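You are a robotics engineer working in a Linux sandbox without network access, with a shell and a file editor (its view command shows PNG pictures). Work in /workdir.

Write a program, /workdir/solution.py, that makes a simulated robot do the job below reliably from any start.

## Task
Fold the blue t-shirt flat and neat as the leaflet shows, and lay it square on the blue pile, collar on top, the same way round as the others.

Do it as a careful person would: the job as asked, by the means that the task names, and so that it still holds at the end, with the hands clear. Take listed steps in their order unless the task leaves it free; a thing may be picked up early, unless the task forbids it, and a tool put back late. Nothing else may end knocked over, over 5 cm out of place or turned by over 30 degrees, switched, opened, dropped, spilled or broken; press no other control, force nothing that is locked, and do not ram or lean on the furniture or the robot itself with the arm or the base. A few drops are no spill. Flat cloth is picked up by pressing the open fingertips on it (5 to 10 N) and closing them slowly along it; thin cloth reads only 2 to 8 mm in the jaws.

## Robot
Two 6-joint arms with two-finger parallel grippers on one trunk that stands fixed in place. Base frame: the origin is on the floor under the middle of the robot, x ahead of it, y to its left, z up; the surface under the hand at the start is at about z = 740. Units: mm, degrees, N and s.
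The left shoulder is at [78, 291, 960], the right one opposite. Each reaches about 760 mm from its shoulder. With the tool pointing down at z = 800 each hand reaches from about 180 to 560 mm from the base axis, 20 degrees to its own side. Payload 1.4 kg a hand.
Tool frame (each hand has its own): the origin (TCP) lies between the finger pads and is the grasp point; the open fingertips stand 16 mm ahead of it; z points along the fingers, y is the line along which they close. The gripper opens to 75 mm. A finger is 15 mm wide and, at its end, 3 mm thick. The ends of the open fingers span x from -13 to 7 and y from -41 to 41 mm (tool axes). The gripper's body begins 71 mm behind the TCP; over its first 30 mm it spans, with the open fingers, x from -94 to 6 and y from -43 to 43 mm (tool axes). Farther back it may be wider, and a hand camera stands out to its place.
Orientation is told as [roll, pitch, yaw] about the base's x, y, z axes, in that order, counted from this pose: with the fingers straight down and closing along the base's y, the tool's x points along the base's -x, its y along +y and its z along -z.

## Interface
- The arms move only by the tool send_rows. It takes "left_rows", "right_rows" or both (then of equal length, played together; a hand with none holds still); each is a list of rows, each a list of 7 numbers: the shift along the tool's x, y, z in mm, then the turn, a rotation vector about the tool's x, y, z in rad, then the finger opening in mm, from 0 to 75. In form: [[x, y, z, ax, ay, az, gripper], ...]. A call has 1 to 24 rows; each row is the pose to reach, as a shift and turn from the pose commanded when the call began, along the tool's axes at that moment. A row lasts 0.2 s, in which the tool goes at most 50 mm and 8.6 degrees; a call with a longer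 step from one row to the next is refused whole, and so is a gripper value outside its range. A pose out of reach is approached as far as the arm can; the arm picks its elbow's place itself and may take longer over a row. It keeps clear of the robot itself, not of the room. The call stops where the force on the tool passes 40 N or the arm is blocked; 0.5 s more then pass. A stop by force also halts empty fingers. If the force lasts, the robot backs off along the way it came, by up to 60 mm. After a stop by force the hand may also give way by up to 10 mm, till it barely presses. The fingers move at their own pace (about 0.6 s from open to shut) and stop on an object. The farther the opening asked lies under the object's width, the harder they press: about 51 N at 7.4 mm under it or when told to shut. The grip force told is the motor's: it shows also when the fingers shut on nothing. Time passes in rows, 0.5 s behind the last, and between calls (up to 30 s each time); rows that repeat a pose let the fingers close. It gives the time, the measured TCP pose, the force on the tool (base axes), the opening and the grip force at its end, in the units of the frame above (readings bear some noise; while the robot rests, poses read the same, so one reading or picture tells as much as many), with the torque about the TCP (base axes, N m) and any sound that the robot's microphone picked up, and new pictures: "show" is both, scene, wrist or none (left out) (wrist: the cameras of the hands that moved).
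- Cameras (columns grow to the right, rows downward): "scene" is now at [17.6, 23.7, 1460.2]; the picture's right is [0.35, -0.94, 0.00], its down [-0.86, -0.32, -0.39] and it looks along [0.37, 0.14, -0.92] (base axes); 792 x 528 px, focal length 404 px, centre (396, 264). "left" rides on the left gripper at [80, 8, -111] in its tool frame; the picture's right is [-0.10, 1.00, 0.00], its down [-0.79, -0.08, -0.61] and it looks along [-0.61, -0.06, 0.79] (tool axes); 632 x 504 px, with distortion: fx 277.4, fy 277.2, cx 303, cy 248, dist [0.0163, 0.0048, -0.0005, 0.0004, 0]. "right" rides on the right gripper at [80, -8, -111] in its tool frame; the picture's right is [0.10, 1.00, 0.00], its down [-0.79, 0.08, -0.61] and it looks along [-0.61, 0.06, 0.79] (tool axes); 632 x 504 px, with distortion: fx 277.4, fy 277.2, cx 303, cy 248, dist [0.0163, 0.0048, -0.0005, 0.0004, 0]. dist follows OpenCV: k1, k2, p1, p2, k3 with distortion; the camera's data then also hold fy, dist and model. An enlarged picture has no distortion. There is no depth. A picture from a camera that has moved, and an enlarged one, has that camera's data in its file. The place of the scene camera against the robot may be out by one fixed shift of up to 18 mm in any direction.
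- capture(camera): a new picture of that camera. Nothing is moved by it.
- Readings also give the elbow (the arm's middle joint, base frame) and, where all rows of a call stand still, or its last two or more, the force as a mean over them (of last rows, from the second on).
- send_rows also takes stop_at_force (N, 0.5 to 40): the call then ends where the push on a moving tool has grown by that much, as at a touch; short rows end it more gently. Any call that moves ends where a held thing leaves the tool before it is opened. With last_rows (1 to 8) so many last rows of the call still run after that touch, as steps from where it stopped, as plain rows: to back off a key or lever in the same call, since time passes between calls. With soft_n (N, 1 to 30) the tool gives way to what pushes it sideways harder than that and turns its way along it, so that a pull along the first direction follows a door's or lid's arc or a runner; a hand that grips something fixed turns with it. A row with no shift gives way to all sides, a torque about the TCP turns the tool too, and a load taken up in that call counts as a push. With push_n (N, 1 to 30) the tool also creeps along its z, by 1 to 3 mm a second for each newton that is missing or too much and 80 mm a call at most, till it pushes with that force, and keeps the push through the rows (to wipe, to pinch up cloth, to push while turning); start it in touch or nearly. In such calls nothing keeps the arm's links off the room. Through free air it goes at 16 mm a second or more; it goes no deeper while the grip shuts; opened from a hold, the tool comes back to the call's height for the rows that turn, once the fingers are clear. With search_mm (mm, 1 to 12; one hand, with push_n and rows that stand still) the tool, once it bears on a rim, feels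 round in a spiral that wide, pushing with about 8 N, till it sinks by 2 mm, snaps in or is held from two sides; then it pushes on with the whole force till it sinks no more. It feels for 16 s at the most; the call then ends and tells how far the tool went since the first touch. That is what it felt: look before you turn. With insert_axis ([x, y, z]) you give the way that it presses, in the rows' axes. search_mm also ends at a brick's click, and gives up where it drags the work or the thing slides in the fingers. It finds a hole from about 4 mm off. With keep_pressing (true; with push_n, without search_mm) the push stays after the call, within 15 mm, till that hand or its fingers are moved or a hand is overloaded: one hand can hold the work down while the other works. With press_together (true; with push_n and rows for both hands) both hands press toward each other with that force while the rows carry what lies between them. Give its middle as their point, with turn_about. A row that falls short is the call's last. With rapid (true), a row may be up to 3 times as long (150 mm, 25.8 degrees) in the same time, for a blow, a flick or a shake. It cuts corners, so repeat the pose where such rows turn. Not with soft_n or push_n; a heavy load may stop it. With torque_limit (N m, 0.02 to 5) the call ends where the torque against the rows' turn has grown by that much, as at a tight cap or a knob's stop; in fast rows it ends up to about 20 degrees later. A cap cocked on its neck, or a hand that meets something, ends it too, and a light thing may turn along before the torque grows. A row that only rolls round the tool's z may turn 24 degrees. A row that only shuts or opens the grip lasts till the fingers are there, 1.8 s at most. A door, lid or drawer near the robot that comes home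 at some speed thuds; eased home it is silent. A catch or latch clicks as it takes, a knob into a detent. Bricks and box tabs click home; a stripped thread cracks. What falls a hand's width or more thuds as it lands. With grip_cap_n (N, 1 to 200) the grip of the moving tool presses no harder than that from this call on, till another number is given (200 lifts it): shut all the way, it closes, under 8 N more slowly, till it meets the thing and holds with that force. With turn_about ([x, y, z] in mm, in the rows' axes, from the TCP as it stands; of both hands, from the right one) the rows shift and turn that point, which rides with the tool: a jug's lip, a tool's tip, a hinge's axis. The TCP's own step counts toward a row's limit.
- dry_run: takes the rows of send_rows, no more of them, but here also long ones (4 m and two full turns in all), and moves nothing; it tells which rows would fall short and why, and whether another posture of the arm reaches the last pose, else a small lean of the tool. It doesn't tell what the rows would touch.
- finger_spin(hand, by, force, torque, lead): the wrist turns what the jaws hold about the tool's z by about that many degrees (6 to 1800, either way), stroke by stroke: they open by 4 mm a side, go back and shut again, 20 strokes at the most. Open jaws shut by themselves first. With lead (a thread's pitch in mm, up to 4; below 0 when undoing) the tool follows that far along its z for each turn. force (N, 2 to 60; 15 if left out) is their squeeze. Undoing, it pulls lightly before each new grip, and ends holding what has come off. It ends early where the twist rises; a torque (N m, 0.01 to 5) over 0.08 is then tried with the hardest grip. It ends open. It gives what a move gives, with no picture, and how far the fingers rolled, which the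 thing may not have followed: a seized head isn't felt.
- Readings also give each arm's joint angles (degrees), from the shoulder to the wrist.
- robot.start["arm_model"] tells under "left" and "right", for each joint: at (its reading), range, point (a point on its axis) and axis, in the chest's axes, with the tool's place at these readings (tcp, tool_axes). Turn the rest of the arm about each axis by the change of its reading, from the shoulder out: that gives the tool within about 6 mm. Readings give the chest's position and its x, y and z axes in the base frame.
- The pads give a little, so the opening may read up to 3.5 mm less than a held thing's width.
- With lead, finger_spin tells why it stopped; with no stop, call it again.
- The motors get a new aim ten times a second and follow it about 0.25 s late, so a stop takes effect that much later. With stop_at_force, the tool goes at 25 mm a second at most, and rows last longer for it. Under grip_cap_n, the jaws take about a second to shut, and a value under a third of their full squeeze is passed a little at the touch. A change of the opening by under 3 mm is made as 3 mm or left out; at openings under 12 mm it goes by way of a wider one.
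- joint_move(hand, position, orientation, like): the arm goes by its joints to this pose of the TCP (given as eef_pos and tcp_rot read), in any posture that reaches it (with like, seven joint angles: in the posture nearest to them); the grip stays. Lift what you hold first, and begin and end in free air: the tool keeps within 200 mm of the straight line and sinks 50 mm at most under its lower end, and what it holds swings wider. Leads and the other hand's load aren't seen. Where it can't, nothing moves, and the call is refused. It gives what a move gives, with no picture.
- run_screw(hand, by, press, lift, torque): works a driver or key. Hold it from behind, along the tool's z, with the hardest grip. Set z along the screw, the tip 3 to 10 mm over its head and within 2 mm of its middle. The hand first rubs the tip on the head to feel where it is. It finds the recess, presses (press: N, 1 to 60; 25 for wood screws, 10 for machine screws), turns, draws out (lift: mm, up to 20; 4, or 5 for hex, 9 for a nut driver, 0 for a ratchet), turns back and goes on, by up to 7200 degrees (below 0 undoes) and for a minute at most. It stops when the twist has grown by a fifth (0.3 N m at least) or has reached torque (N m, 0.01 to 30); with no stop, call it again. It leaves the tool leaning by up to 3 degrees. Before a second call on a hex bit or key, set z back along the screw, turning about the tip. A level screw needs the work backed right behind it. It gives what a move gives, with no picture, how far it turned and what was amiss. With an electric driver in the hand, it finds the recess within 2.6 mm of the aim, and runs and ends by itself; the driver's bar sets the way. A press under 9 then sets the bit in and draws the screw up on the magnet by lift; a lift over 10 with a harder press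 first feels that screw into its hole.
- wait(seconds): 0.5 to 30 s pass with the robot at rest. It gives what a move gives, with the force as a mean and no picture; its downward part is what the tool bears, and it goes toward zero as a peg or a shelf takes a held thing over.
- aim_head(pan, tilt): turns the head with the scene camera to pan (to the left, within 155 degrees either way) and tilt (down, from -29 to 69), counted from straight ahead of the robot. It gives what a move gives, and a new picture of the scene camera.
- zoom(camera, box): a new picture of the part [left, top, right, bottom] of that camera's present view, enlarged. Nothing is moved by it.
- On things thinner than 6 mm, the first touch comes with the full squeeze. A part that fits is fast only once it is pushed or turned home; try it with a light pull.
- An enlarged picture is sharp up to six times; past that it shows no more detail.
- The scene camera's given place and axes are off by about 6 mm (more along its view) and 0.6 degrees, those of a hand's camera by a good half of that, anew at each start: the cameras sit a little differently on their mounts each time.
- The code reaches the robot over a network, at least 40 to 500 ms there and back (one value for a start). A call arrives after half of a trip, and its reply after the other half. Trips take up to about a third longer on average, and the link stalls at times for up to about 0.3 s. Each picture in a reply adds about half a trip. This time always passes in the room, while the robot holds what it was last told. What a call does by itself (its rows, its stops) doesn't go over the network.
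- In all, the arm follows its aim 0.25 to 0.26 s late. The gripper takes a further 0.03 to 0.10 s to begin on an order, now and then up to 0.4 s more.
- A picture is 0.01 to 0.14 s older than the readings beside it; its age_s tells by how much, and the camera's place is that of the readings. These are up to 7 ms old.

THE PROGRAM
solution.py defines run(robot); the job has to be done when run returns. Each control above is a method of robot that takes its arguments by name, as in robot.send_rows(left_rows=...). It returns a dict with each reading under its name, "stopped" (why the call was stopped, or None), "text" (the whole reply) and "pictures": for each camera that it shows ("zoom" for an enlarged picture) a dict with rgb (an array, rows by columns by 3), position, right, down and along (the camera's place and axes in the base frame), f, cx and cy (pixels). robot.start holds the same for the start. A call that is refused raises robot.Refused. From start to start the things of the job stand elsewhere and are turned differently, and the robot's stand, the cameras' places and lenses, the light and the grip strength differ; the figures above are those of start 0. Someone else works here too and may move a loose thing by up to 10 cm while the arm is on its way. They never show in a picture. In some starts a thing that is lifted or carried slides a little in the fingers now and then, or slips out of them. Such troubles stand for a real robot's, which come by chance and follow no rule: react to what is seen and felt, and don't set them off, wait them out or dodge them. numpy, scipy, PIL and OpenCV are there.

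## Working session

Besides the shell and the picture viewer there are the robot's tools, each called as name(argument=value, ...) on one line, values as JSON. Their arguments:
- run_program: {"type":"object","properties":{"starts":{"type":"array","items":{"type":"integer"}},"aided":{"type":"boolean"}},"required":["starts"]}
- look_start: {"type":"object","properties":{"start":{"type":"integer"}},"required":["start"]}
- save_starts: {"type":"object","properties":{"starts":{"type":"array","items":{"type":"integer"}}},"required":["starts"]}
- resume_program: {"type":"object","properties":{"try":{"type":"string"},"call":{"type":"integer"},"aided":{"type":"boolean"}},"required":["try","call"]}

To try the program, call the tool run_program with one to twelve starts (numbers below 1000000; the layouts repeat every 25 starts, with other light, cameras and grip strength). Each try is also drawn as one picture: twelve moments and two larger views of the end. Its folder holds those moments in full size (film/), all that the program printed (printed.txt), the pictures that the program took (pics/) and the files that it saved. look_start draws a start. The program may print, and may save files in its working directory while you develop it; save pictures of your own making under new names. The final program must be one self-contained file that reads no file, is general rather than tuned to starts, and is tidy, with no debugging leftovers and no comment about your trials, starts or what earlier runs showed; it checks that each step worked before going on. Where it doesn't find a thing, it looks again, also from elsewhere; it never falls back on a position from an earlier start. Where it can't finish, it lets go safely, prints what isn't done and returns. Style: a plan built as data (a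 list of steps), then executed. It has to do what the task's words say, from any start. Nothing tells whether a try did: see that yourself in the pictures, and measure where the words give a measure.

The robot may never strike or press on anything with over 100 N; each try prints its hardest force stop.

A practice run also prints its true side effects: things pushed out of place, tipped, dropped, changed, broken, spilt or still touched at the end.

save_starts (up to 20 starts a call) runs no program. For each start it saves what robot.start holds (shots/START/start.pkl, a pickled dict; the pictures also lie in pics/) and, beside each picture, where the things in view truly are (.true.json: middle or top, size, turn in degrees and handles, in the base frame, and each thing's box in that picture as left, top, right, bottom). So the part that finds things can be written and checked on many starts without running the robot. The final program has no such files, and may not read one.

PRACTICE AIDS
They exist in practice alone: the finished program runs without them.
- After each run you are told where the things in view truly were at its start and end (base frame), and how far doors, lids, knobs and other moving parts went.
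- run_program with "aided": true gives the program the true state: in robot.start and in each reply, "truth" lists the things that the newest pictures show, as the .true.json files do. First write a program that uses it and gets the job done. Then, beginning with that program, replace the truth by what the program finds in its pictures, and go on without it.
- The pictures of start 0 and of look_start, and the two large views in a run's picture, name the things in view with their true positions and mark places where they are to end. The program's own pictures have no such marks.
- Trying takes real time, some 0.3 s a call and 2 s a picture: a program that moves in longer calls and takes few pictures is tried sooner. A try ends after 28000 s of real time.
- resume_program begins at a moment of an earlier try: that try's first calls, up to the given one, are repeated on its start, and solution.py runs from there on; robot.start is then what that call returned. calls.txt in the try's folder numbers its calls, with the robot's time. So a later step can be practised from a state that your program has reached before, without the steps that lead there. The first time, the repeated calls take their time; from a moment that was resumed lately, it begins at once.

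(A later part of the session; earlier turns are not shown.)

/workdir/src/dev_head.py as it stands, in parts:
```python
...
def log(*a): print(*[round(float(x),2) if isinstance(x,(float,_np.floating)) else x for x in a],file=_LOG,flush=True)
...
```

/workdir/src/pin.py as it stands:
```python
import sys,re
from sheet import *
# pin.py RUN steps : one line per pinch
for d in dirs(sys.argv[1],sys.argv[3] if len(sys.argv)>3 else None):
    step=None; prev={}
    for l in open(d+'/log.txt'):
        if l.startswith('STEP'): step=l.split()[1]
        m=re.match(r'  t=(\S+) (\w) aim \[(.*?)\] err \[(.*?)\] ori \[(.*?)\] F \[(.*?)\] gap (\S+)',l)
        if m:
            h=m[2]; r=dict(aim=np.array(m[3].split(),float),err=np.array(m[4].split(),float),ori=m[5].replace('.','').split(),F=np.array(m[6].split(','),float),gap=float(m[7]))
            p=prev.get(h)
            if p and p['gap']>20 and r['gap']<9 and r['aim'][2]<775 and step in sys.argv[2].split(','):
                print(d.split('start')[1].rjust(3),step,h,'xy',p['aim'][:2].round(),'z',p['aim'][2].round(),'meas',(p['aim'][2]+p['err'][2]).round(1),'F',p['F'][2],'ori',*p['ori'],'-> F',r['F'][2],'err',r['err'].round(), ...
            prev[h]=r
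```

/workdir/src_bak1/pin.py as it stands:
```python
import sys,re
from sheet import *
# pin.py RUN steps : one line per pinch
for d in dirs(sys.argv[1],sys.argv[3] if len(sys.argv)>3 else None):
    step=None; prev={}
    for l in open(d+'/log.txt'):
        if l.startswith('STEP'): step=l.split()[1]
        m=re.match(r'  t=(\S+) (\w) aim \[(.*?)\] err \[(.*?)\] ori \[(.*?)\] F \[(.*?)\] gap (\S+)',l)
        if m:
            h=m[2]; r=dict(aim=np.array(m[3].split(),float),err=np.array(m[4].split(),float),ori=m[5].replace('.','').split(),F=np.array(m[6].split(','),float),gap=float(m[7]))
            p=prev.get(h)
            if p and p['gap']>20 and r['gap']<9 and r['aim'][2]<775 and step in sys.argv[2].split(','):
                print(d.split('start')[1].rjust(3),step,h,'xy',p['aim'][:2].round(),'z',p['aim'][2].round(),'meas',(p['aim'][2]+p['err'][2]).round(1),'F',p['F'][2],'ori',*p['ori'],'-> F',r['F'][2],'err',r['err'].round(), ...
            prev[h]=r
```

run_program(starts=[2,1,22,19,3,8,7,11,15,9,16,24], aided=true)

```text
start 2: the program ran to its end; ended at 62 s after 35 calls; force stops 0; side effects: none; picture: runs/036_start2/film.png
truly, at the start (base frame, mm): blue t-shirt middle [406.0, 14.0, 742.0], its own corners (two of the hem, then the upper outer ends) [[175.0, -153.0, 742.0], [174.0, 180.0, 742.0], [519.0, 267.0, 743.0], [522.0, -238.0, 743.0]], the middle of its top edge [609.0, 15.0, 742.0], 100% lying open; folded blue t-shirt middle [356.0, 450.0, 771.0], turned -111.0 degrees; folded blue t-shirt middle [366.0, 453.0, 750.0], turned -114.0 degrees
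truly, at the end (base frame, mm): blue t-shirt middle [391.0, 19.0, 747.0], its own corners (two of the hem, then the upper outer ends) [[167.0, 3.0, 755.0], [173.0, 85.0, 757.0], [506.0, -32.0, 757.0], [498.0, 73.0, 753.0]], the middle of its top edge [591.0, 12.0, 742.0], 52% lying open; red pillar candle middle [237.0, 620.0, 771.0], turned 90.0 degrees; folded blue t-shirt middle [356.0, 450.0, 771.0], turned -111.0 degrees; candle socket middle [237.0, 705.0, 748.0], turned 90.0 degrees; folded blue t-shirt middle [366.0, 453.0, 750.0], turned -114.0 degrees; top frame middle [352.0, 660.0, 746.0], turned -90.0 degrees; lantern roof middle [497.0, 660.0, 772.0], turned -90.0 degrees; lantern base middle [357.0, 830.0, 752.0], turned -90.0 degrees
The shirt is folded and lies on the pile.

start 1: the program ran to its end; ended at 78 s after 41 calls; force stops 0; side effects: none; picture: runs/036_start1/film.png
truly, at the start (base frame, mm): blue t-shirt middle [428.0, 0.0, 742.0], its own corners (two of the hem, then the upper outer ends) [[197.0, -166.0, 742.0], [196.0, 167.0, 742.0], [543.0, 253.0, 743.0], [543.0, -252.0, 743.0]], the middle of its top edge [631.0, 0.0, 742.0], 100% lying open; folded blue t-shirt middle [331.0, 367.0, 771.0], turned -70.0 degrees; folded blue t-shirt middle [340.0, 376.0, 750.0], turned -72.0 degrees
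truly, at the end (base frame, mm): blue t-shirt middle [414.0, -9.0, 749.0], its own corners (two of the hem, then the upper outer ends) [[189.0, -58.0, 751.0], [183.0, 34.0, 757.0], [522.0, -70.0, 771.0], [522.0, 45.0, 752.0]], the middle of its top edge [615.0, -7.0, 742.0], 48% lying open; red pillar candle middle [237.0, 620.0, 771.0], turned 90.0 degrees; candle socket middle [237.0, 705.0, 748.0], turned 90.0 degrees; folded blue t-shirt middle [331.0, 367.0, 771.0], turned -70.0 degrees; top frame middle [352.0, 660.0, 746.0], turned -90.0 degrees; folded blue t-shirt middle [340.0, 376.0, 750.0], turned -72.0 degrees; lantern base middle [357.0, 830.0, 752.0], turned -90.0 degrees
The shirt is folded and lies on the pile.

start 22: the program ran to its end; ended at 79 s after 42 calls; force stops 0; side effects: none; picture: runs/036_start22/film.png
truly, at the start (base frame, mm): blue t-shirt middle [478.0, 50.0, 742.0], its own corners (two of the hem, then the upper outer ends) [[247.0, -117.0, 742.0], [247.0, 216.0, 742.0], [593.0, 302.0, 743.0], [593.0, -202.0, 743.0]], the middle of its top edge [681.0, 50.0, 742.0], 100% lying open; folded blue t-shirt middle [467.0, 448.0, 771.0], turned -66.0 degrees; folded blue t-shirt middle [474.0, 454.0, 750.0], turned -68.0 degrees
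truly, at the end (base frame, mm): blue t-shirt middle [462.0, 24.0, 747.0], its own corners (two of the hem, then the upper outer ends) [[242.0, -3.0, 770.0], [230.0, 45.0, 759.0], [581.0, -30.0, 760.0], [578.0, 71.0, 757.0]], the middle of its top edge [662.0, 27.0, 742.0], 50% lying open; red pillar candle middle [287.0, 670.0, 771.0], turned 90.0 degrees; candle socket middle [287.0, 755.0, 748.0], turned 90.0 degrees; top frame middle [402.0, 710.0, 746.0], turned -90.0 degrees; folded blue t-shirt middle [467.0, 448.0, 771.0], turned -66.0 degrees; folded blue t-shirt middle [474.0, 454.0, 750.0], turned -68.0 degrees
The shirt is folded and lies on the pile.

start 19: the program ran to its end; ended at 91 s after 38 calls; force stops 0; side effects: none; picture: runs/036_start19/film.png
truly, at the start (base frame, mm): blue t-shirt middle [410.0, -55.0, 742.0], its own corners (two of the hem, then the upper outer ends) [[176.0, -218.0, 742.0], [181.0, 115.0, 742.0], [529.0, 195.0, 743.0], [521.0, -309.0, 743.0]], the middle of its top edge [613.0, -58.0, 742.0], 100% lying open; folded blue t-shirt middle [327.0, 365.0, 771.0], turned -113.0 degrees; folded blue t-shirt middle [336.0, 370.0, 750.0], turned -116.0 degrees
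truly, at the end (base frame, mm): blue t-shirt middle [400.0, -39.0, 747.0], its own corners (two of the hem, then the upper outer ends) [[178.0, -59.0, 759.0], [178.0, 33.0, 758.0], [507.0, -100.0, 753.0], [520.0, 0.0, 757.0]], the middle of its top edge [600.0, -45.0, 742.0], 53% lying open; red pillar candle middle [237.0, 570.0, 771.0], turned 90.0 degrees; candle socket middle [237.0, 655.0, 748.0], turned 90.0 degrees; folded blue t-shirt middle [327.0, 365.0, 771.0], turned -113.0 degrees; top frame middle [352.0, 610.0, 746.0], turned -90.0 degrees; folded blue t-shirt middle [336.0, 370.0, 750.0], turned -116.0 degrees; lantern base middle [357.0, 780.0, 752.0], turned -90.0 degrees; lantern roof middle [497.0, 610.0, 772.0], turned -90.0 degrees
The shirt is folded and lies on the pile.

start 3: the program ran to its end; ended at 41 s after 29 calls; force stops 0; side effects: class tee is still touched; picture: runs/036_start3/film.png
truly, at the start (base frame, mm): blue t-shirt middle [428.0, 0.0, 742.0], its own corners (two of the hem, then the upper outer ends) [[197.0, -166.0, 742.0], [196.0, 167.0, 742.0], [543.0, 253.0, 743.0], [543.0, -252.0, 743.0]], the middle of its top edge [631.0, 0.0, 742.0], 100% lying open; folded blue t-shirt middle [373.0, 442.0, 771.0], turned -115.0 degrees; folded blue t-shirt middle [382.0, 447.0, 750.0], turned -117.0 degrees
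truly, at the end (base frame, mm): blue t-shirt middle [418.0, 17.0, 742.0], its own corners (two of the hem, then the upper outer ends) [[178.0, -136.0, 742.0], [196.0, 193.0, 742.0], [542.0, 243.0, 744.0], [520.0, -239.0, 742.0]], the middle of its top edge [620.0, 8.0, 742.0], 100% lying open; leaflet middle [737.0, 323.0, 873.0], turned -91.0 degrees; folded blue t-shirt middle [382.0, 447.0, 750.0], turned -117.0 degrees; folded blue t-shirt middle [373.0, 442.0, 771.0], turned -115.0 degrees; lantern roof middle [497.0, 660.0, 772.0], turned -90.0 degrees
Stopped, as the side could not be pinched. Not done: fold the first side and sleeve in; check the first side; fold the second side and sleeve in; check both sides; make room at the hem; fold the hem to the collar; check the packet's size; turn the packet round; check the packet again; slide the pile within reach of both hands; turn the packet over onto the pile; check how it lies; slide the pile back to its place

start 8: the program ran to its end; ended at 79 s after 42 calls; force stops 0; side effects: none; picture: runs/036_start8/film.png
truly, at the start (base frame, mm): blue t-shirt middle [528.0, 50.0, 742.0], its own corners (two of the hem, then the upper outer ends) [[297.0, -117.0, 742.0], [297.0, 216.0, 742.0], [643.0, 302.0, 743.0], [643.0, -202.0, 743.0]], the middle of its top edge [731.0, 50.0, 742.0], 100% lying open
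truly, at the end (base frame, mm): blue t-shirt middle [516.0, 13.0, 748.0], its own corners (two of the hem, then the upper outer ends) [[287.0, -36.0, 758.0], [319.0, 95.0, 758.0], [637.0, -26.0, 757.0], [630.0, 65.0, 745.0]], the middle of its top edge [717.0, 13.0, 742.0], 49% lying open; red pillar candle middle [337.0, 670.0, 771.0], turned 90.0 degrees; candle socket middle [337.0, 755.0, 748.0], turned 90.0 degrees; top frame middle [452.0, 710.0, 746.0], turned -90.0 degrees
The shirt is folded and lies on the pile.

start 7: the program ran to its end; ended at 77 s after 35 calls; force stops 0; side effects: none; picture: runs/036_start7/film.png
truly, at the start (base frame, mm): blue t-shirt middle [401.0, 57.0, 742.0], its own corners (two of the hem, then the upper outer ends) [[166.0, -105.0, 742.0], [173.0, 228.0, 742.0], [521.0, 307.0, 743.0], [510.0, -198.0, 743.0]], the middle of its top edge [604.0, 53.0, 742.0], 100% lying open; folded blue t-shirt middle [353.0, 452.0, 771.0], turned -89.0 degrees; folded blue t-shirt middle [363.0, 455.0, 750.0], turned -92.0 degrees
truly, at the end (base frame, mm): blue t-shirt middle [374.0, 26.0, 749.0], its own corners (two of the hem, then the upper outer ends) [[158.0, -49.0, 764.0], [145.0, 65.0, 757.0], [476.0, -32.0, 777.0], [498.0, 59.0, 756.0]], the middle of its top edge [574.0, 34.0, 742.0], 48% lying open; red pillar candle middle [237.0, 670.0, 771.0], turned 90.0 degrees; folded blue t-shirt middle [353.0, 452.0, 771.0], turned -89.0 degrees; folded blue t-shirt middle [363.0, 455.0, 750.0], turned -92.0 degrees; candle socket middle [237.0, 755.0, 748.0], turned 90.0 degrees; top frame middle [352.0, 710.0, 746.0], turned -90.0 degrees
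The shirt is folded and lies on the pile.

start 11: the program ran to its end; ended at 87 s after 40 calls; force stops 0; side effects: none; picture: runs/036_start11/film.png
truly, at the start (base frame, mm): blue t-shirt middle [428.0, 0.0, 742.0], its own corners (two of the hem, then the upper outer ends) [[197.0, -166.0, 742.0], [196.0, 167.0, 742.0], [543.0, 253.0, 743.0], [543.0, -252.0, 743.0]], the middle of its top edge [631.0, 0.0, 742.0], 100% lying open; folded blue t-shirt middle [345.0, 402.0, 771.0], turned -78.0 degrees; folded blue t-shirt middle [355.0, 414.0, 750.0], turned -80.0 degrees; leaflet middle [725.0, 355.0, 873.0], turned -90.0 degrees
truly, at the end (base frame, mm): blue t-shirt middle [418.0, -5.0, 748.0], its own corners (two of the hem, then the upper outer ends) [[192.0, -37.0, 768.0], [190.0, 26.0, 764.0], [526.0, -54.0, 767.0], [539.0, 39.0, 757.0]], the middle of its top edge [621.0, -3.0, 742.0], 49% lying open; red pillar candle middle [237.0, 620.0, 771.0], turned 90.0 degrees; candle socket middle [237.0, 705.0, 748.0], turned 90.0 degrees; folded blue t-shirt middle [345.0, 402.0, 771.0], turned -78.0 degrees; folded blue t-shirt middle [355.0, 414.0, 750.0], turned -80.0 degrees; top frame middle [352.0, 660.0, 746.0], turned -90.0 degrees; lantern base middle [357.0, 830.0, 752.0], turned -90.0 degrees
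The shirt is folded and lies on the pile.

start 15: the program ran to its end; ended at 65 s after 34 calls; force stops 0; side effects: none; picture: runs/036_start15/film.png
truly, at the start (base frame, mm): blue t-shirt middle [456.0, -60.0, 742.0], its own corners (two of the hem, then the upper outer ends) [[221.0, -221.0, 742.0], [229.0, 112.0, 742.0], [575.0, 188.0, 742.0], [565.0, -315.0, 743.0]], the middle of its top edge [659.0, -65.0, 742.0], 100% lying open; folded blue t-shirt middle [470.0, 322.0, 771.0], turned -74.0 degrees; folded blue t-shirt middle [480.0, 334.0, 750.0], turned -76.0 degrees
truly, at the end (base frame, mm): blue t-shirt middle [450.0, -27.0, 748.0], its own corners (two of the hem, then the upper outer ends) [[228.0, -87.0, 757.0], [218.0, -6.0, 758.0], [547.0, -88.0, 751.0], [570.0, 14.0, 766.0]], the middle of its top edge [651.0, -13.0, 742.0], 50% lying open; red pillar candle middle [287.0, 570.0, 771.0], turned 90.0 degrees; candle socket middle [287.0, 655.0, 748.0], turned 90.0 degrees; top frame middle [402.0, 610.0, 746.0], turned -90.0 degrees; folded blue t-shirt middle [470.0, 322.0, 771.0], turned -74.0 degrees; lantern base middle [407.0, 780.0, 752.0], turned -90.0 degrees; folded blue t-shirt middle [480.0, 334.0, 750.0], turned -76.0 degrees
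The shirt is folded and lies on the pile.

start 9: the program ran to its end; ended at 72 s after 35 calls; force stops 0; side effects: none; picture: runs/036_start9/film.png
truly, at the start (base frame, mm): blue t-shirt middle [409.0, -26.0, 742.0], its own corners (two of the hem, then the upper outer ends) [[177.0, -192.0, 742.0], [178.0, 141.0, 742.0], [525.0, 226.0, 743.0], [523.0, -278.0, 743.0]], the middle of its top edge [612.0, -26.0, 742.0], 100% lying open; folded blue t-shirt middle [427.0, 434.0, 771.0], turned -67.0 degrees; folded blue t-shirt middle [435.0, 441.0, 750.0], turned -70.0 degrees
truly, at the end (base frame, mm): blue t-shirt middle [392.0, -23.0, 749.0], its own corners (two of the hem, then the upper outer ends) [[173.0, -99.0, 762.0], [167.0, 7.0, 764.0], [498.0, -50.0, 751.0], [507.0, 23.0, 762.0]], the middle of its top edge [592.0, -24.0, 742.0], 48% lying open; red pillar candle middle [237.0, 620.0, 771.0], turned 90.0 degrees; candle socket middle [237.0, 705.0, 748.0], turned 90.0 degrees; top frame middle [352.0, 660.0, 746.0], turned -90.0 degrees; folded blue t-shirt middle [427.0, 434.0, 771.0], turned -67.0 degrees; folded blue t-shirt middle [435.0, 441.0, 750.0], turned -70.0 degrees
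The shirt is folded and lies on the pile.

start 16: the program ran to its end; ended at 72 s after 35 calls; force stops 0; side effects: none; picture: runs/036_start16/film.png
truly, at the start (base frame, mm): blue t-shirt middle [428.0, 0.0, 742.0], its own corners (two of the hem, then the upper outer ends) [[197.0, -167.0, 742.0], [197.0, 166.0, 742.0], [543.0, 252.0, 743.0], [543.0, -252.0, 743.0]], the middle of its top edge [631.0, 0.0, 742.0], 100% lying open; folded blue t-shirt middle [400.0, 425.0, 771.0], turned -108.0 degrees; folded blue t-shirt middle [410.0, 427.0, 750.0], turned -111.0 degrees
truly, at the end (base frame, mm): blue t-shirt middle [419.0, -4.0, 749.0], its own corners (two of the hem, then the upper outer ends) [[189.0, -38.0, 765.0], [204.0, 71.0, 750.0], [531.0, -39.0, 762.0], [525.0, 46.0, 755.0]], the middle of its top edge [621.0, -1.0, 742.0], 46% lying open; red pillar candle middle [237.0, 620.0, 771.0], turned 90.0 degrees; candle socket middle [237.0, 705.0, 748.0], turned 90.0 degrees; top frame middle [352.0, 660.0, 746.0], turned -90.0 degrees; folded blue t-shirt middle [400.0, 425.0, 771.0], turned -108.0 degrees; folded blue t-shirt middle [410.0, 427.0, 750.0], turned -111.0 degrees; lantern base middle [357.0, 830.0, 752.0], turned -90.0 degrees
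The shirt is folded and lies on the pile.

start 24: the program ran to its end; ended at 77 s after 35 calls; force stops 0; side effects: none; picture: runs/036_start24/film.png
truly, at the start (base frame, mm): blue t-shirt middle [453.0, 112.0, 742.0], its own corners (two of the hem, then the upper outer ends) [[216.0, -47.0, 742.0], [228.0, 286.0, 742.0], [577.0, 360.0, 743.0], [559.0, -144.0, 743.0]], the middle of its top edge [656.0, 105.0, 742.0], 100% lying open; folded blue t-shirt middle [407.0, 493.0, 771.0], turned -71.0 degrees; folded blue t-shirt middle [416.0, 503.0, 750.0], turned -74.0 degrees
truly, at the end (base frame, mm): blue t-shirt middle [431.0, 17.0, 747.0], its own corners (two of the hem, then the upper outer ends) [[206.0, -14.0, 757.0], [203.0, 64.0, 768.0], [553.0, -30.0, 761.0], [553.0, 54.0, 750.0]], the middle of its top edge [630.0, 22.0, 742.0], 54% lying open; red pillar candle middle [287.0, 720.0, 771.0], turned 90.0 degrees; folded blue t-shirt middle [407.0, 493.0, 771.0], turned -71.0 degrees; folded blue t-shirt middle [416.0, 503.0, 750.0], turned -74.0 degrees; candle socket middle [287.0, 805.0, 748.0], turned 90.0 degrees; top frame middle [402.0, 760.0, 746.0], turned -90.0 degrees
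The shirt is folded and lies on the pile.
```

```bash
cd /workdir/src && cat > brief.sh <<'E'
for d in $(ls -d /workdir/runs/$1_* | sort -t t -k3 -n); do echo "== ${d##*/} $(grep -h '^STEP 2' $d/log.txt | grep -o '{.*}')"; grep -h "${2:-^half\|^strip\|MISSED\|^> \|^sighted\|FAILED}" $d/log.txt | cut -c1-170 | awk '/^sighted|^MISSED/{printf "%s; ",$0; next}{print}'; done
E
bash brief.sh 036; python3 pin.py 036 2,4; python3 sheet.py 036 3,5 140 740 -230 250 0.68 6 746
```

```text
== 036_start1 {'N': 16}
sighted right [ 0.4 -3.6] 0.87; sighted left [10.8 14.5] 0.75; MISSED ['left']; half Spot((188.1,-21.1),1.4) 0.61 [78.5 81.5 80.5 79.5 77.5 76.5 76.5 71.5 80.5 86.5]
sighted left [5.3 6.4] 0.91; sighted right [2.  8.4] 0.82; strip Spot((174.2,-6.8),-0.5) length 424.0 [173. 174. 171. 169. 167. 165. 163. 160. 157. 156. 152. 146. 150. 152. 153.]
== 036_start2 {'N': 16}
sighted right [-3.4 -7.9] 0.92; sighted left [-11.4 -14.5] 0.81; half Spot((165.4,13.4),-3.0) 0.61 [88.5 88.5 87.5 86.5 85.5 83.5 82.5 82.5 81.5 80.5]
sighted left [ 7.1 -1.6] 0.86; sighted right [-5.9  9.9] 0.85; strip Spot((149.3,20.5),-0.6) length 406.0 [175. 185. 183. 181. 179. 175. 175. 174. 173. 173. 173. 174. 174. 173. 171.]
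== 036_start3 {'N': 44}
sighted left [-1.  18.2] 0.83; sighted right [ 20.3 -38.7] 0.73; MISSED ['right']; MISSED ['right']; MISSED ['right']; FAILED fold the first side and sleeve in the side could not be pinched
== 036_start7 {'N': 24, 'HF': 138, 'HN': 45}
sighted right [-12.2  -0.6] 0.92; sighted left [-11.3  -7.3] 0.84; > left hand out of reach, approached as far as the arm can: row 4 (row 4: the arm would meet the robot's body; short by 13.0 mm and 4.0 degrees)
half Spot((153.8,22.5),0.2) 0.57 [84.5 80.5 82.5 87.5 88.5 87.5 86.5 88.5 86.5 85.5]
sighted left [-0.2  5.4] 0.93; sighted right [-3.2  4.7] 0.86; strip Spot((135.2,29.8),-0.9) length 385.0 [158. 158. 163. 168. 171. 170. 169. 167. 165. 163. 162. 159. 156. 152. 151.]
== 036_start8 {'N': 44}
sighted right [-23.1  -5.1] 0.73; sighted left [-7.4 -0.5] 0.91; half Spot((291.0,-10.0),2.3) 0.84 [91.5 90.5 86.5 84.5 81.5 81.5 80.5 78.5 77.5 75.5]
sighted left [1.5 2.7] 0.85; sighted right [11.7 -7.4] 0.83; MISSED ['right']; strip Spot((283.2,-3.1),3.4) length 426.0 [170. 167. 166. 166. 165. 165. 163. 163. 161. 161. 157. 156. 161. 166. 167.]
== 036_start9 {'N': 44, 'HF': 85, 'HN': 30}
sighted left [3.6 3.2] 0.93; sighted right [0.4 2. ] 0.82; half Spot((166.8,-19.9),1.4) 0.62 [82.5 82.5 81.5 80.5 79.5 78.5 76.5 75.5 74.5 70.5]
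sighted right [-0.1 -6. ] 0.9; sighted left [ -2.7 -11.9] 0.84; strip Spot((149.2,-17.1),-1.7) length 401.0 [163. 157. 155. 161. 165. 168. 170. 170. 171. 171. 171. 170. 168. 167. 162.]
== 036_start11 {'N': 24, 'HF': 138, 'HN': 45}
sighted right [ 2.8 -1.3] 0.9; sighted left [ 17.2 -16.8] 0.67; MISSED ['left']; half Spot((186.8,-16.2),0.3) 0.61 [80.5 80.5 80.5 80.5 79.5 79.5 79.5 78.5 76.5 76.5]
sighted left [0.8 6. ] 0.91; sighted right [ 2.8 -0.8] 0.83; strip Spot((178.2,-4.5),-0.3) length 425.0 [173. 173. 171. 168. 167. 165. 163. 162. 161. 157. 157. 155. 153. 149. 146.]
== 036_start15 {'N': 24, 'HF': 138, 'HN': 45}
sighted left [ 4.2 -0.8] 0.86; sighted right [-13.3  20.7] 0.88; half Spot((214.7,-15.0),-2.1) 0.88 [85.5 82.5 80.5 78.5 78.5 77.5 75.5 74.5 73.5 72.5]
sighted right [10.7 -3.2] 0.89; sighted left [ -1.3 -14.5] 0.88; strip Spot((216.7,-29.5),1.1) length 425.0 [176. 174. 170. 170. 170. 171. 171. 171. 170. 167. 168. 167. 167. 163. 161.]
== 036_start16 {'N': 44, 'HF': 85, 'HN': 30}
sighted right [ 1.5 -8.8] 0.9; sighted left [1.4 0.4] 0.86; half Spot((191.9,-6.7),0.5) 0.6 [93.5 92.5 91.5 90.5 88.5 87.5 86.5 85.5 80.5 88.5]
sighted left [3.5 1.4] 0.93; sighted right [ 16.2 -38.2] 0.76; strip Spot((178.5,-20.2),2.4) length 425.0 [156. 153. 153. 150. 145. 140. 138. 140. 141. 145. 151. 157. 161. 165. 175.]
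== 036_start19 {'N': 44}
sighted left [-0.3  1.7] 0.88; sighted right [-5.5 17.5] 0.83; half Spot((166.4,-20.9),-1.7) 0.61 [97.5 94.5 92.5 90.5 88.5 87.5 86.5 86.5 86.5 82.5]
sighted right [13.9 -3. ] 0.88; sighted left [ 5.6 -7.3] 0.87; strip Spot((155.8,-23.4),-3.4) length 409.0 [188. 189. 186. 186. 184. 183. 182. 181. 179. 176. 176. 177. 176. 175. 174.]
== 036_start22 {'N': 16}
sighted right [ 5.3 -0.4] 0.88; sighted left [7.3 1.1] 0.83; MISSED ['left']; half Spot((228.9,-0.6),2.8) 0.81 [74.5 75.5 77.5 77.5 78.5 78.5 79.5 79.5 80.5 82.5]
sighted left [9.8 3.7] 0.9; sighted right [5.5 2.3] 0.86; strip Spot((222.6,15.5),1.5) length 426.0 [170. 171. 171. 171. 169. 168. 168. 166. 166. 165. 166. 165. 166. 164. 162.]
== 036_start24 {'N': 44, 'HF': 85, 'HN': 30}
sighted right [ 1.5 -2.4] 0.93; sighted left [-5.1 -9.9] 0.88; half Spot((207.4,16.2),0.3) 0.85 [ 88.5  90.5  91.5  92.5  92.5  92.5  93.5  97.5  99.5 101.5]
sighted left [-1.5 -2.8] 0.93; sighted right [-3.2 13. ] 0.89; strip Spot((188.8,24.5),-0.9) length 424.0 [177. 179. 180. 180. 180. 180. 180. 180. 179. 176. 175. 176. 183. 189. 196.]
  1 2 r xy [ 527. -243.] z 736.0 meas 741.2 F 7.1 ori 0 -0 0 -> F 7.8 err [-1. -6.  5.] gap 2.2
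  1 2 l xy [ 230. -135.] z 737.0 meas 744.2 F 7.8 ori 10 -16 -0 -> F 5.5 err [ -2. -10.   6.] gap 0.3
  1 2 l xy [ 230. -131.] z 737.0 meas 744.2 F 8.5 ori 10 -16 -0 -> F 6.1 err [ -1. -10.   6.] gap 2.5
  1 4 l xy [517. 234.] z 735.0 meas 740.4 F 6.8 ori 1 -0 -0 -> F 8.6 err [-1.  3.  6.] gap 3.1
  1 4 r xy [206. 138.] z 746.0 meas 751.6 F 7.3 ori 1 -15 0 -> F 7.2 err [-2.  6.  6.] gap 4.3
  2 2 r xy [ 510. -227.] z 734.0 meas 740.3 F 7.0 ori 2 -0 0 -> F 7.9 err [-3. -5.  7.] gap 2.2
  2 2 l xy [ 191. -152.] z 741.0 meas 746.4 F 6.0 ori 7 -21 -0 -> F 3.8 err [-3. -4.  5.] gap 3.7
  2 4 l xy [515. 235.] z 735.0 meas 740.4 F 10.1 ori -3 0 -0 -> F 8.5 err [-2.  5.  5.] gap 2.0
  2 4 r xy [194. 171.] z 742.0 meas 749.9 F 7.5 ori -23 -27 0 -> F 6.5 err [-1.  9.  8.] gap 1.8
  3 2 l xy [524. 251.] z 737.0 meas 740.4 F 6.2 ori 0 -0 -0 -> F 4.9 err [-1.  2.  5.] gap 2.6
  3 2 r xy [237. 102.] z 745.0 meas 748.5 F 5.9 ori -5 -15 -0 -> F 3.9 err [-0.  6.  2.] gap 0.0
  3 2 r xy [237.  98.] z 740.0 meas 748.1 F 10.8 ori -5 -16 0 -> F 7.5 err [-1.  8.  6.] gap 0.0
  3 2 r xy [236.  94.] z 739.0 meas 747.7 F 11.7 ori -5 -16 -0 -> F 8.6 err [-1.  8.  7.] gap 0.0
  7 2 r xy [ 486. -187.] z 739.0 meas 742.4 F 7.4 ori -1 -5 0 -> F 5.3 err [-3. -3.  4.] gap 2.2
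  7 2 l xy [184. -97.] z 742.0 meas 749.1 F 7.1 ori 19 -27 -0 -> F 5.7 err [-3. -8.  7.] gap 3.6
  7 4 l xy [483. 270.] z 736.0 meas 741.6 F 7.7 ori 0 -10 -0 -> F 4.4 err [-5.  1.  6.] gap 2.5
  7 4 r xy [192. 176.] z 742.0 meas 750.4 F 6.5 ori -20 -27 0 -> F 5.5 err [-1.  9.  8.] gap 4.0
  8 2 r xy [ 604. -194.] z 735.0 meas 737.9 F 6.2 ori 0 25 0 -> F 1.5 err [ 4. -2.  3.] gap 1.6
  8 2 l xy [ 310. -100.] z 736.0 meas 742.3 F 6.4 ori 0 -0 -0 -> F 9.1 err [ 0. -6.  7.] gap 4.4
  8 4 l xy [612. 247.] z 742.0 meas 744.1 F 6.9 ori 2 20 -0 -> F 1.7 err [2. 1. 2.] gap 1.6
  8 4 r xy [320. 134.] z 737.0 meas 742.7 F 6.3 ori -8 -0 0 -> F 3.6 err [-0.  7.  4.] gap 1.2
  8 4 r xy [319. 130.] z 736.0 meas 742.7 F 9.5 ori -8 -0 0 -> F 7.9 err [1. 8. 6.] gap 2.8
  9 2 l xy [510. 216.] z 735.0 meas 741.3 F 7.5 ori -0 -5 -0 -> F 6.9 err [-2.  3.  6.] gap 2.3
  9 2 r xy [200. 123.] z 742.0 meas 746.1 F 6.2 ori -10 -21 0 -> F 3.4 err [-2.  6.  5.] gap 3.5
  9 4 r xy [ 503. -259.] z 737.0 meas 741.1 F 7.4 ori 1 -5 0 -> F 7.1 err [-2. -3.  4.] gap 2.3
  9 4 l xy [ 194. -180.] z 742.0 meas 751.5 F 7.3 ori 21 -27 -0 -> F 6.3 err [-3. -9.  9.] gap 3.9
 11 2 r xy [ 525. -244.] z 735.0 meas 740.6 F 7.0 ori -1 -0 -0 -> F 7.5 err [-1. -5.  6.] gap 2.6
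 11 2 l xy [ 215. -148.] z 741.0 meas 748.7 F 6.9 ori 4 -11 -0 -> F 9.1 err [-2. -8.  7.] gap 0.0
 11 2 l xy [ 214. -144.] z 740.0 meas 748.1 F 11.9 ori 4 -10 -0 -> F 9.4 err [-2. -9.  8.] gap 3.1
 11 4 l xy [516. 233.] z 738.0 meas 741.9 F 7.4 ori 0 0 -0 -> F 5.3 err [-1.  4.  4.] gap 2.6
 11 4 r xy [209. 133.] z 743.0 meas 748.0 F 4.9 ori 0 -16 0 -> F 4.8 err [-2.  6.  5.] gap 3.2
 15 2 l xy [564. 176.] z 742.0 meas 744.7 F 5.7 ori -2 10 -0 -> F 2.6 err [0. 3. 2.] gap 1.9
 15 2 r xy [234. 118.] z 737.0 meas 744.4 F 7.9 ori -2 -11 0 -> F 9.2 err [-4.  6.  8.] gap 3.5
 15 4 r xy [ 546. -271.] z 738.0 meas 741.4 F 7.6 ori -2 5 0 -> F 4.1 err [-2. -2.  4.] gap 1.9
 15 4 l xy [ 230. -180.] z 739.0 meas 747.3 F 10.9 ori 8 -11 -0 -> F 7.4 err [ -0. -10.   9.] gap 2.4
 16 2 r xy [ 527. -248.] z 736.0 meas 741.4 F 6.4 ori -0 -0 -0 -> F 5.1 err [-1. -2.  5.] gap 2.0
 16 2 l xy [ 219. -147.] z 741.0 meas 749.0 F 8.5 ori 5 -16 -0 -> F 7.9 err [ -2. -10.   8.] gap 3.7
 16 4 l xy [523. 238.] z 740.0 meas 741.9 F 6.6 ori 1 -0 0 -> F 2.6 err [-2.  2.  3.] gap 2.0
 16 4 r xy [227. 105.] z 740.0 meas 747.4 F 7.7 ori 0 -11 0 -> F 7.9 err [-2. 11.  7.] gap 4.4
 19 2 l xy [510. 186.] z 735.0 meas 741.4 F 8.8 ori -2 -0 -0 -> F 7.4 err [-2.  5.  6.] gap 2.0
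 19 2 r xy [196. 119.] z 742.0 meas 747.9 F 5.5 ori -11 -21 0 -> F 4.9 err [-3.  5.  6.] gap 2.0
 19 4 r xy [ 503. -275.] z 736.0 meas 739.6 F 5.4 ori -2 -5 0 -> F 7.0 err [-3. -4.  4.] gap 2.3
 19 4 l xy [ 201. -178.] z 742.0 meas 751.0 F 6.7 ori 19 -26 -0 -> F 6.5 err [-2. -9.  9.] gap 2.7
 22 2 r xy [ 574. -193.] z 737.0 meas 742.3 F 8.2 ori -0 10 0 -> F 5.5 err [-0. -4.  6.] gap 3.1
 22 2 l xy [266. -99.] z 740.0 meas 745.1 F 7.2 ori -0 -11 -0 -> F 7.1 err [-2. -7.  4.] gap 0.6
 22 2 l xy [266. -95.] z 739.0 meas 744.9 F 9.7 ori 0 -10 -0 -> F 6.8 err [-2. -8.  6.] gap 4.1
 22 4 l xy [556. 260.] z 734.0 meas 740.2 F 9.7 ori 3 5 -0 -> F 8.2 err [-2.  4.  6.] gap 2.4
 22 4 r xy [248. 153.] z 739.0 meas 746.1 F 6.8 ori -3 -11 0 -> F 7.4 err [-2.  8.  7.] gap 4.9
 24 2 r xy [ 544. -130.] z 735.0 meas 741.2 F 10.2 ori -2 10 0 -> F 8.6 err [-2. -3.  6.] gap 2.7
 24 2 l xy [230. -37.] z 742.0 meas 744.4 F 6.6 ori -2 -10 -0 -> F 6.1 err [-2. -5.  3.] gap 4.7
 24 4 l xy [535. 256.] z 736.0 meas 741.2 F 6.3 ori 0 5 -0 -> F 8.9 err [-1.  4.  5.] gap 2.7
 24 4 r xy [226. 179.] z 737.0 meas 744.0 F 7.4 ori -10 -11 0 -> F 7.0 err [-2.  8.  7.] gap 4.3
```

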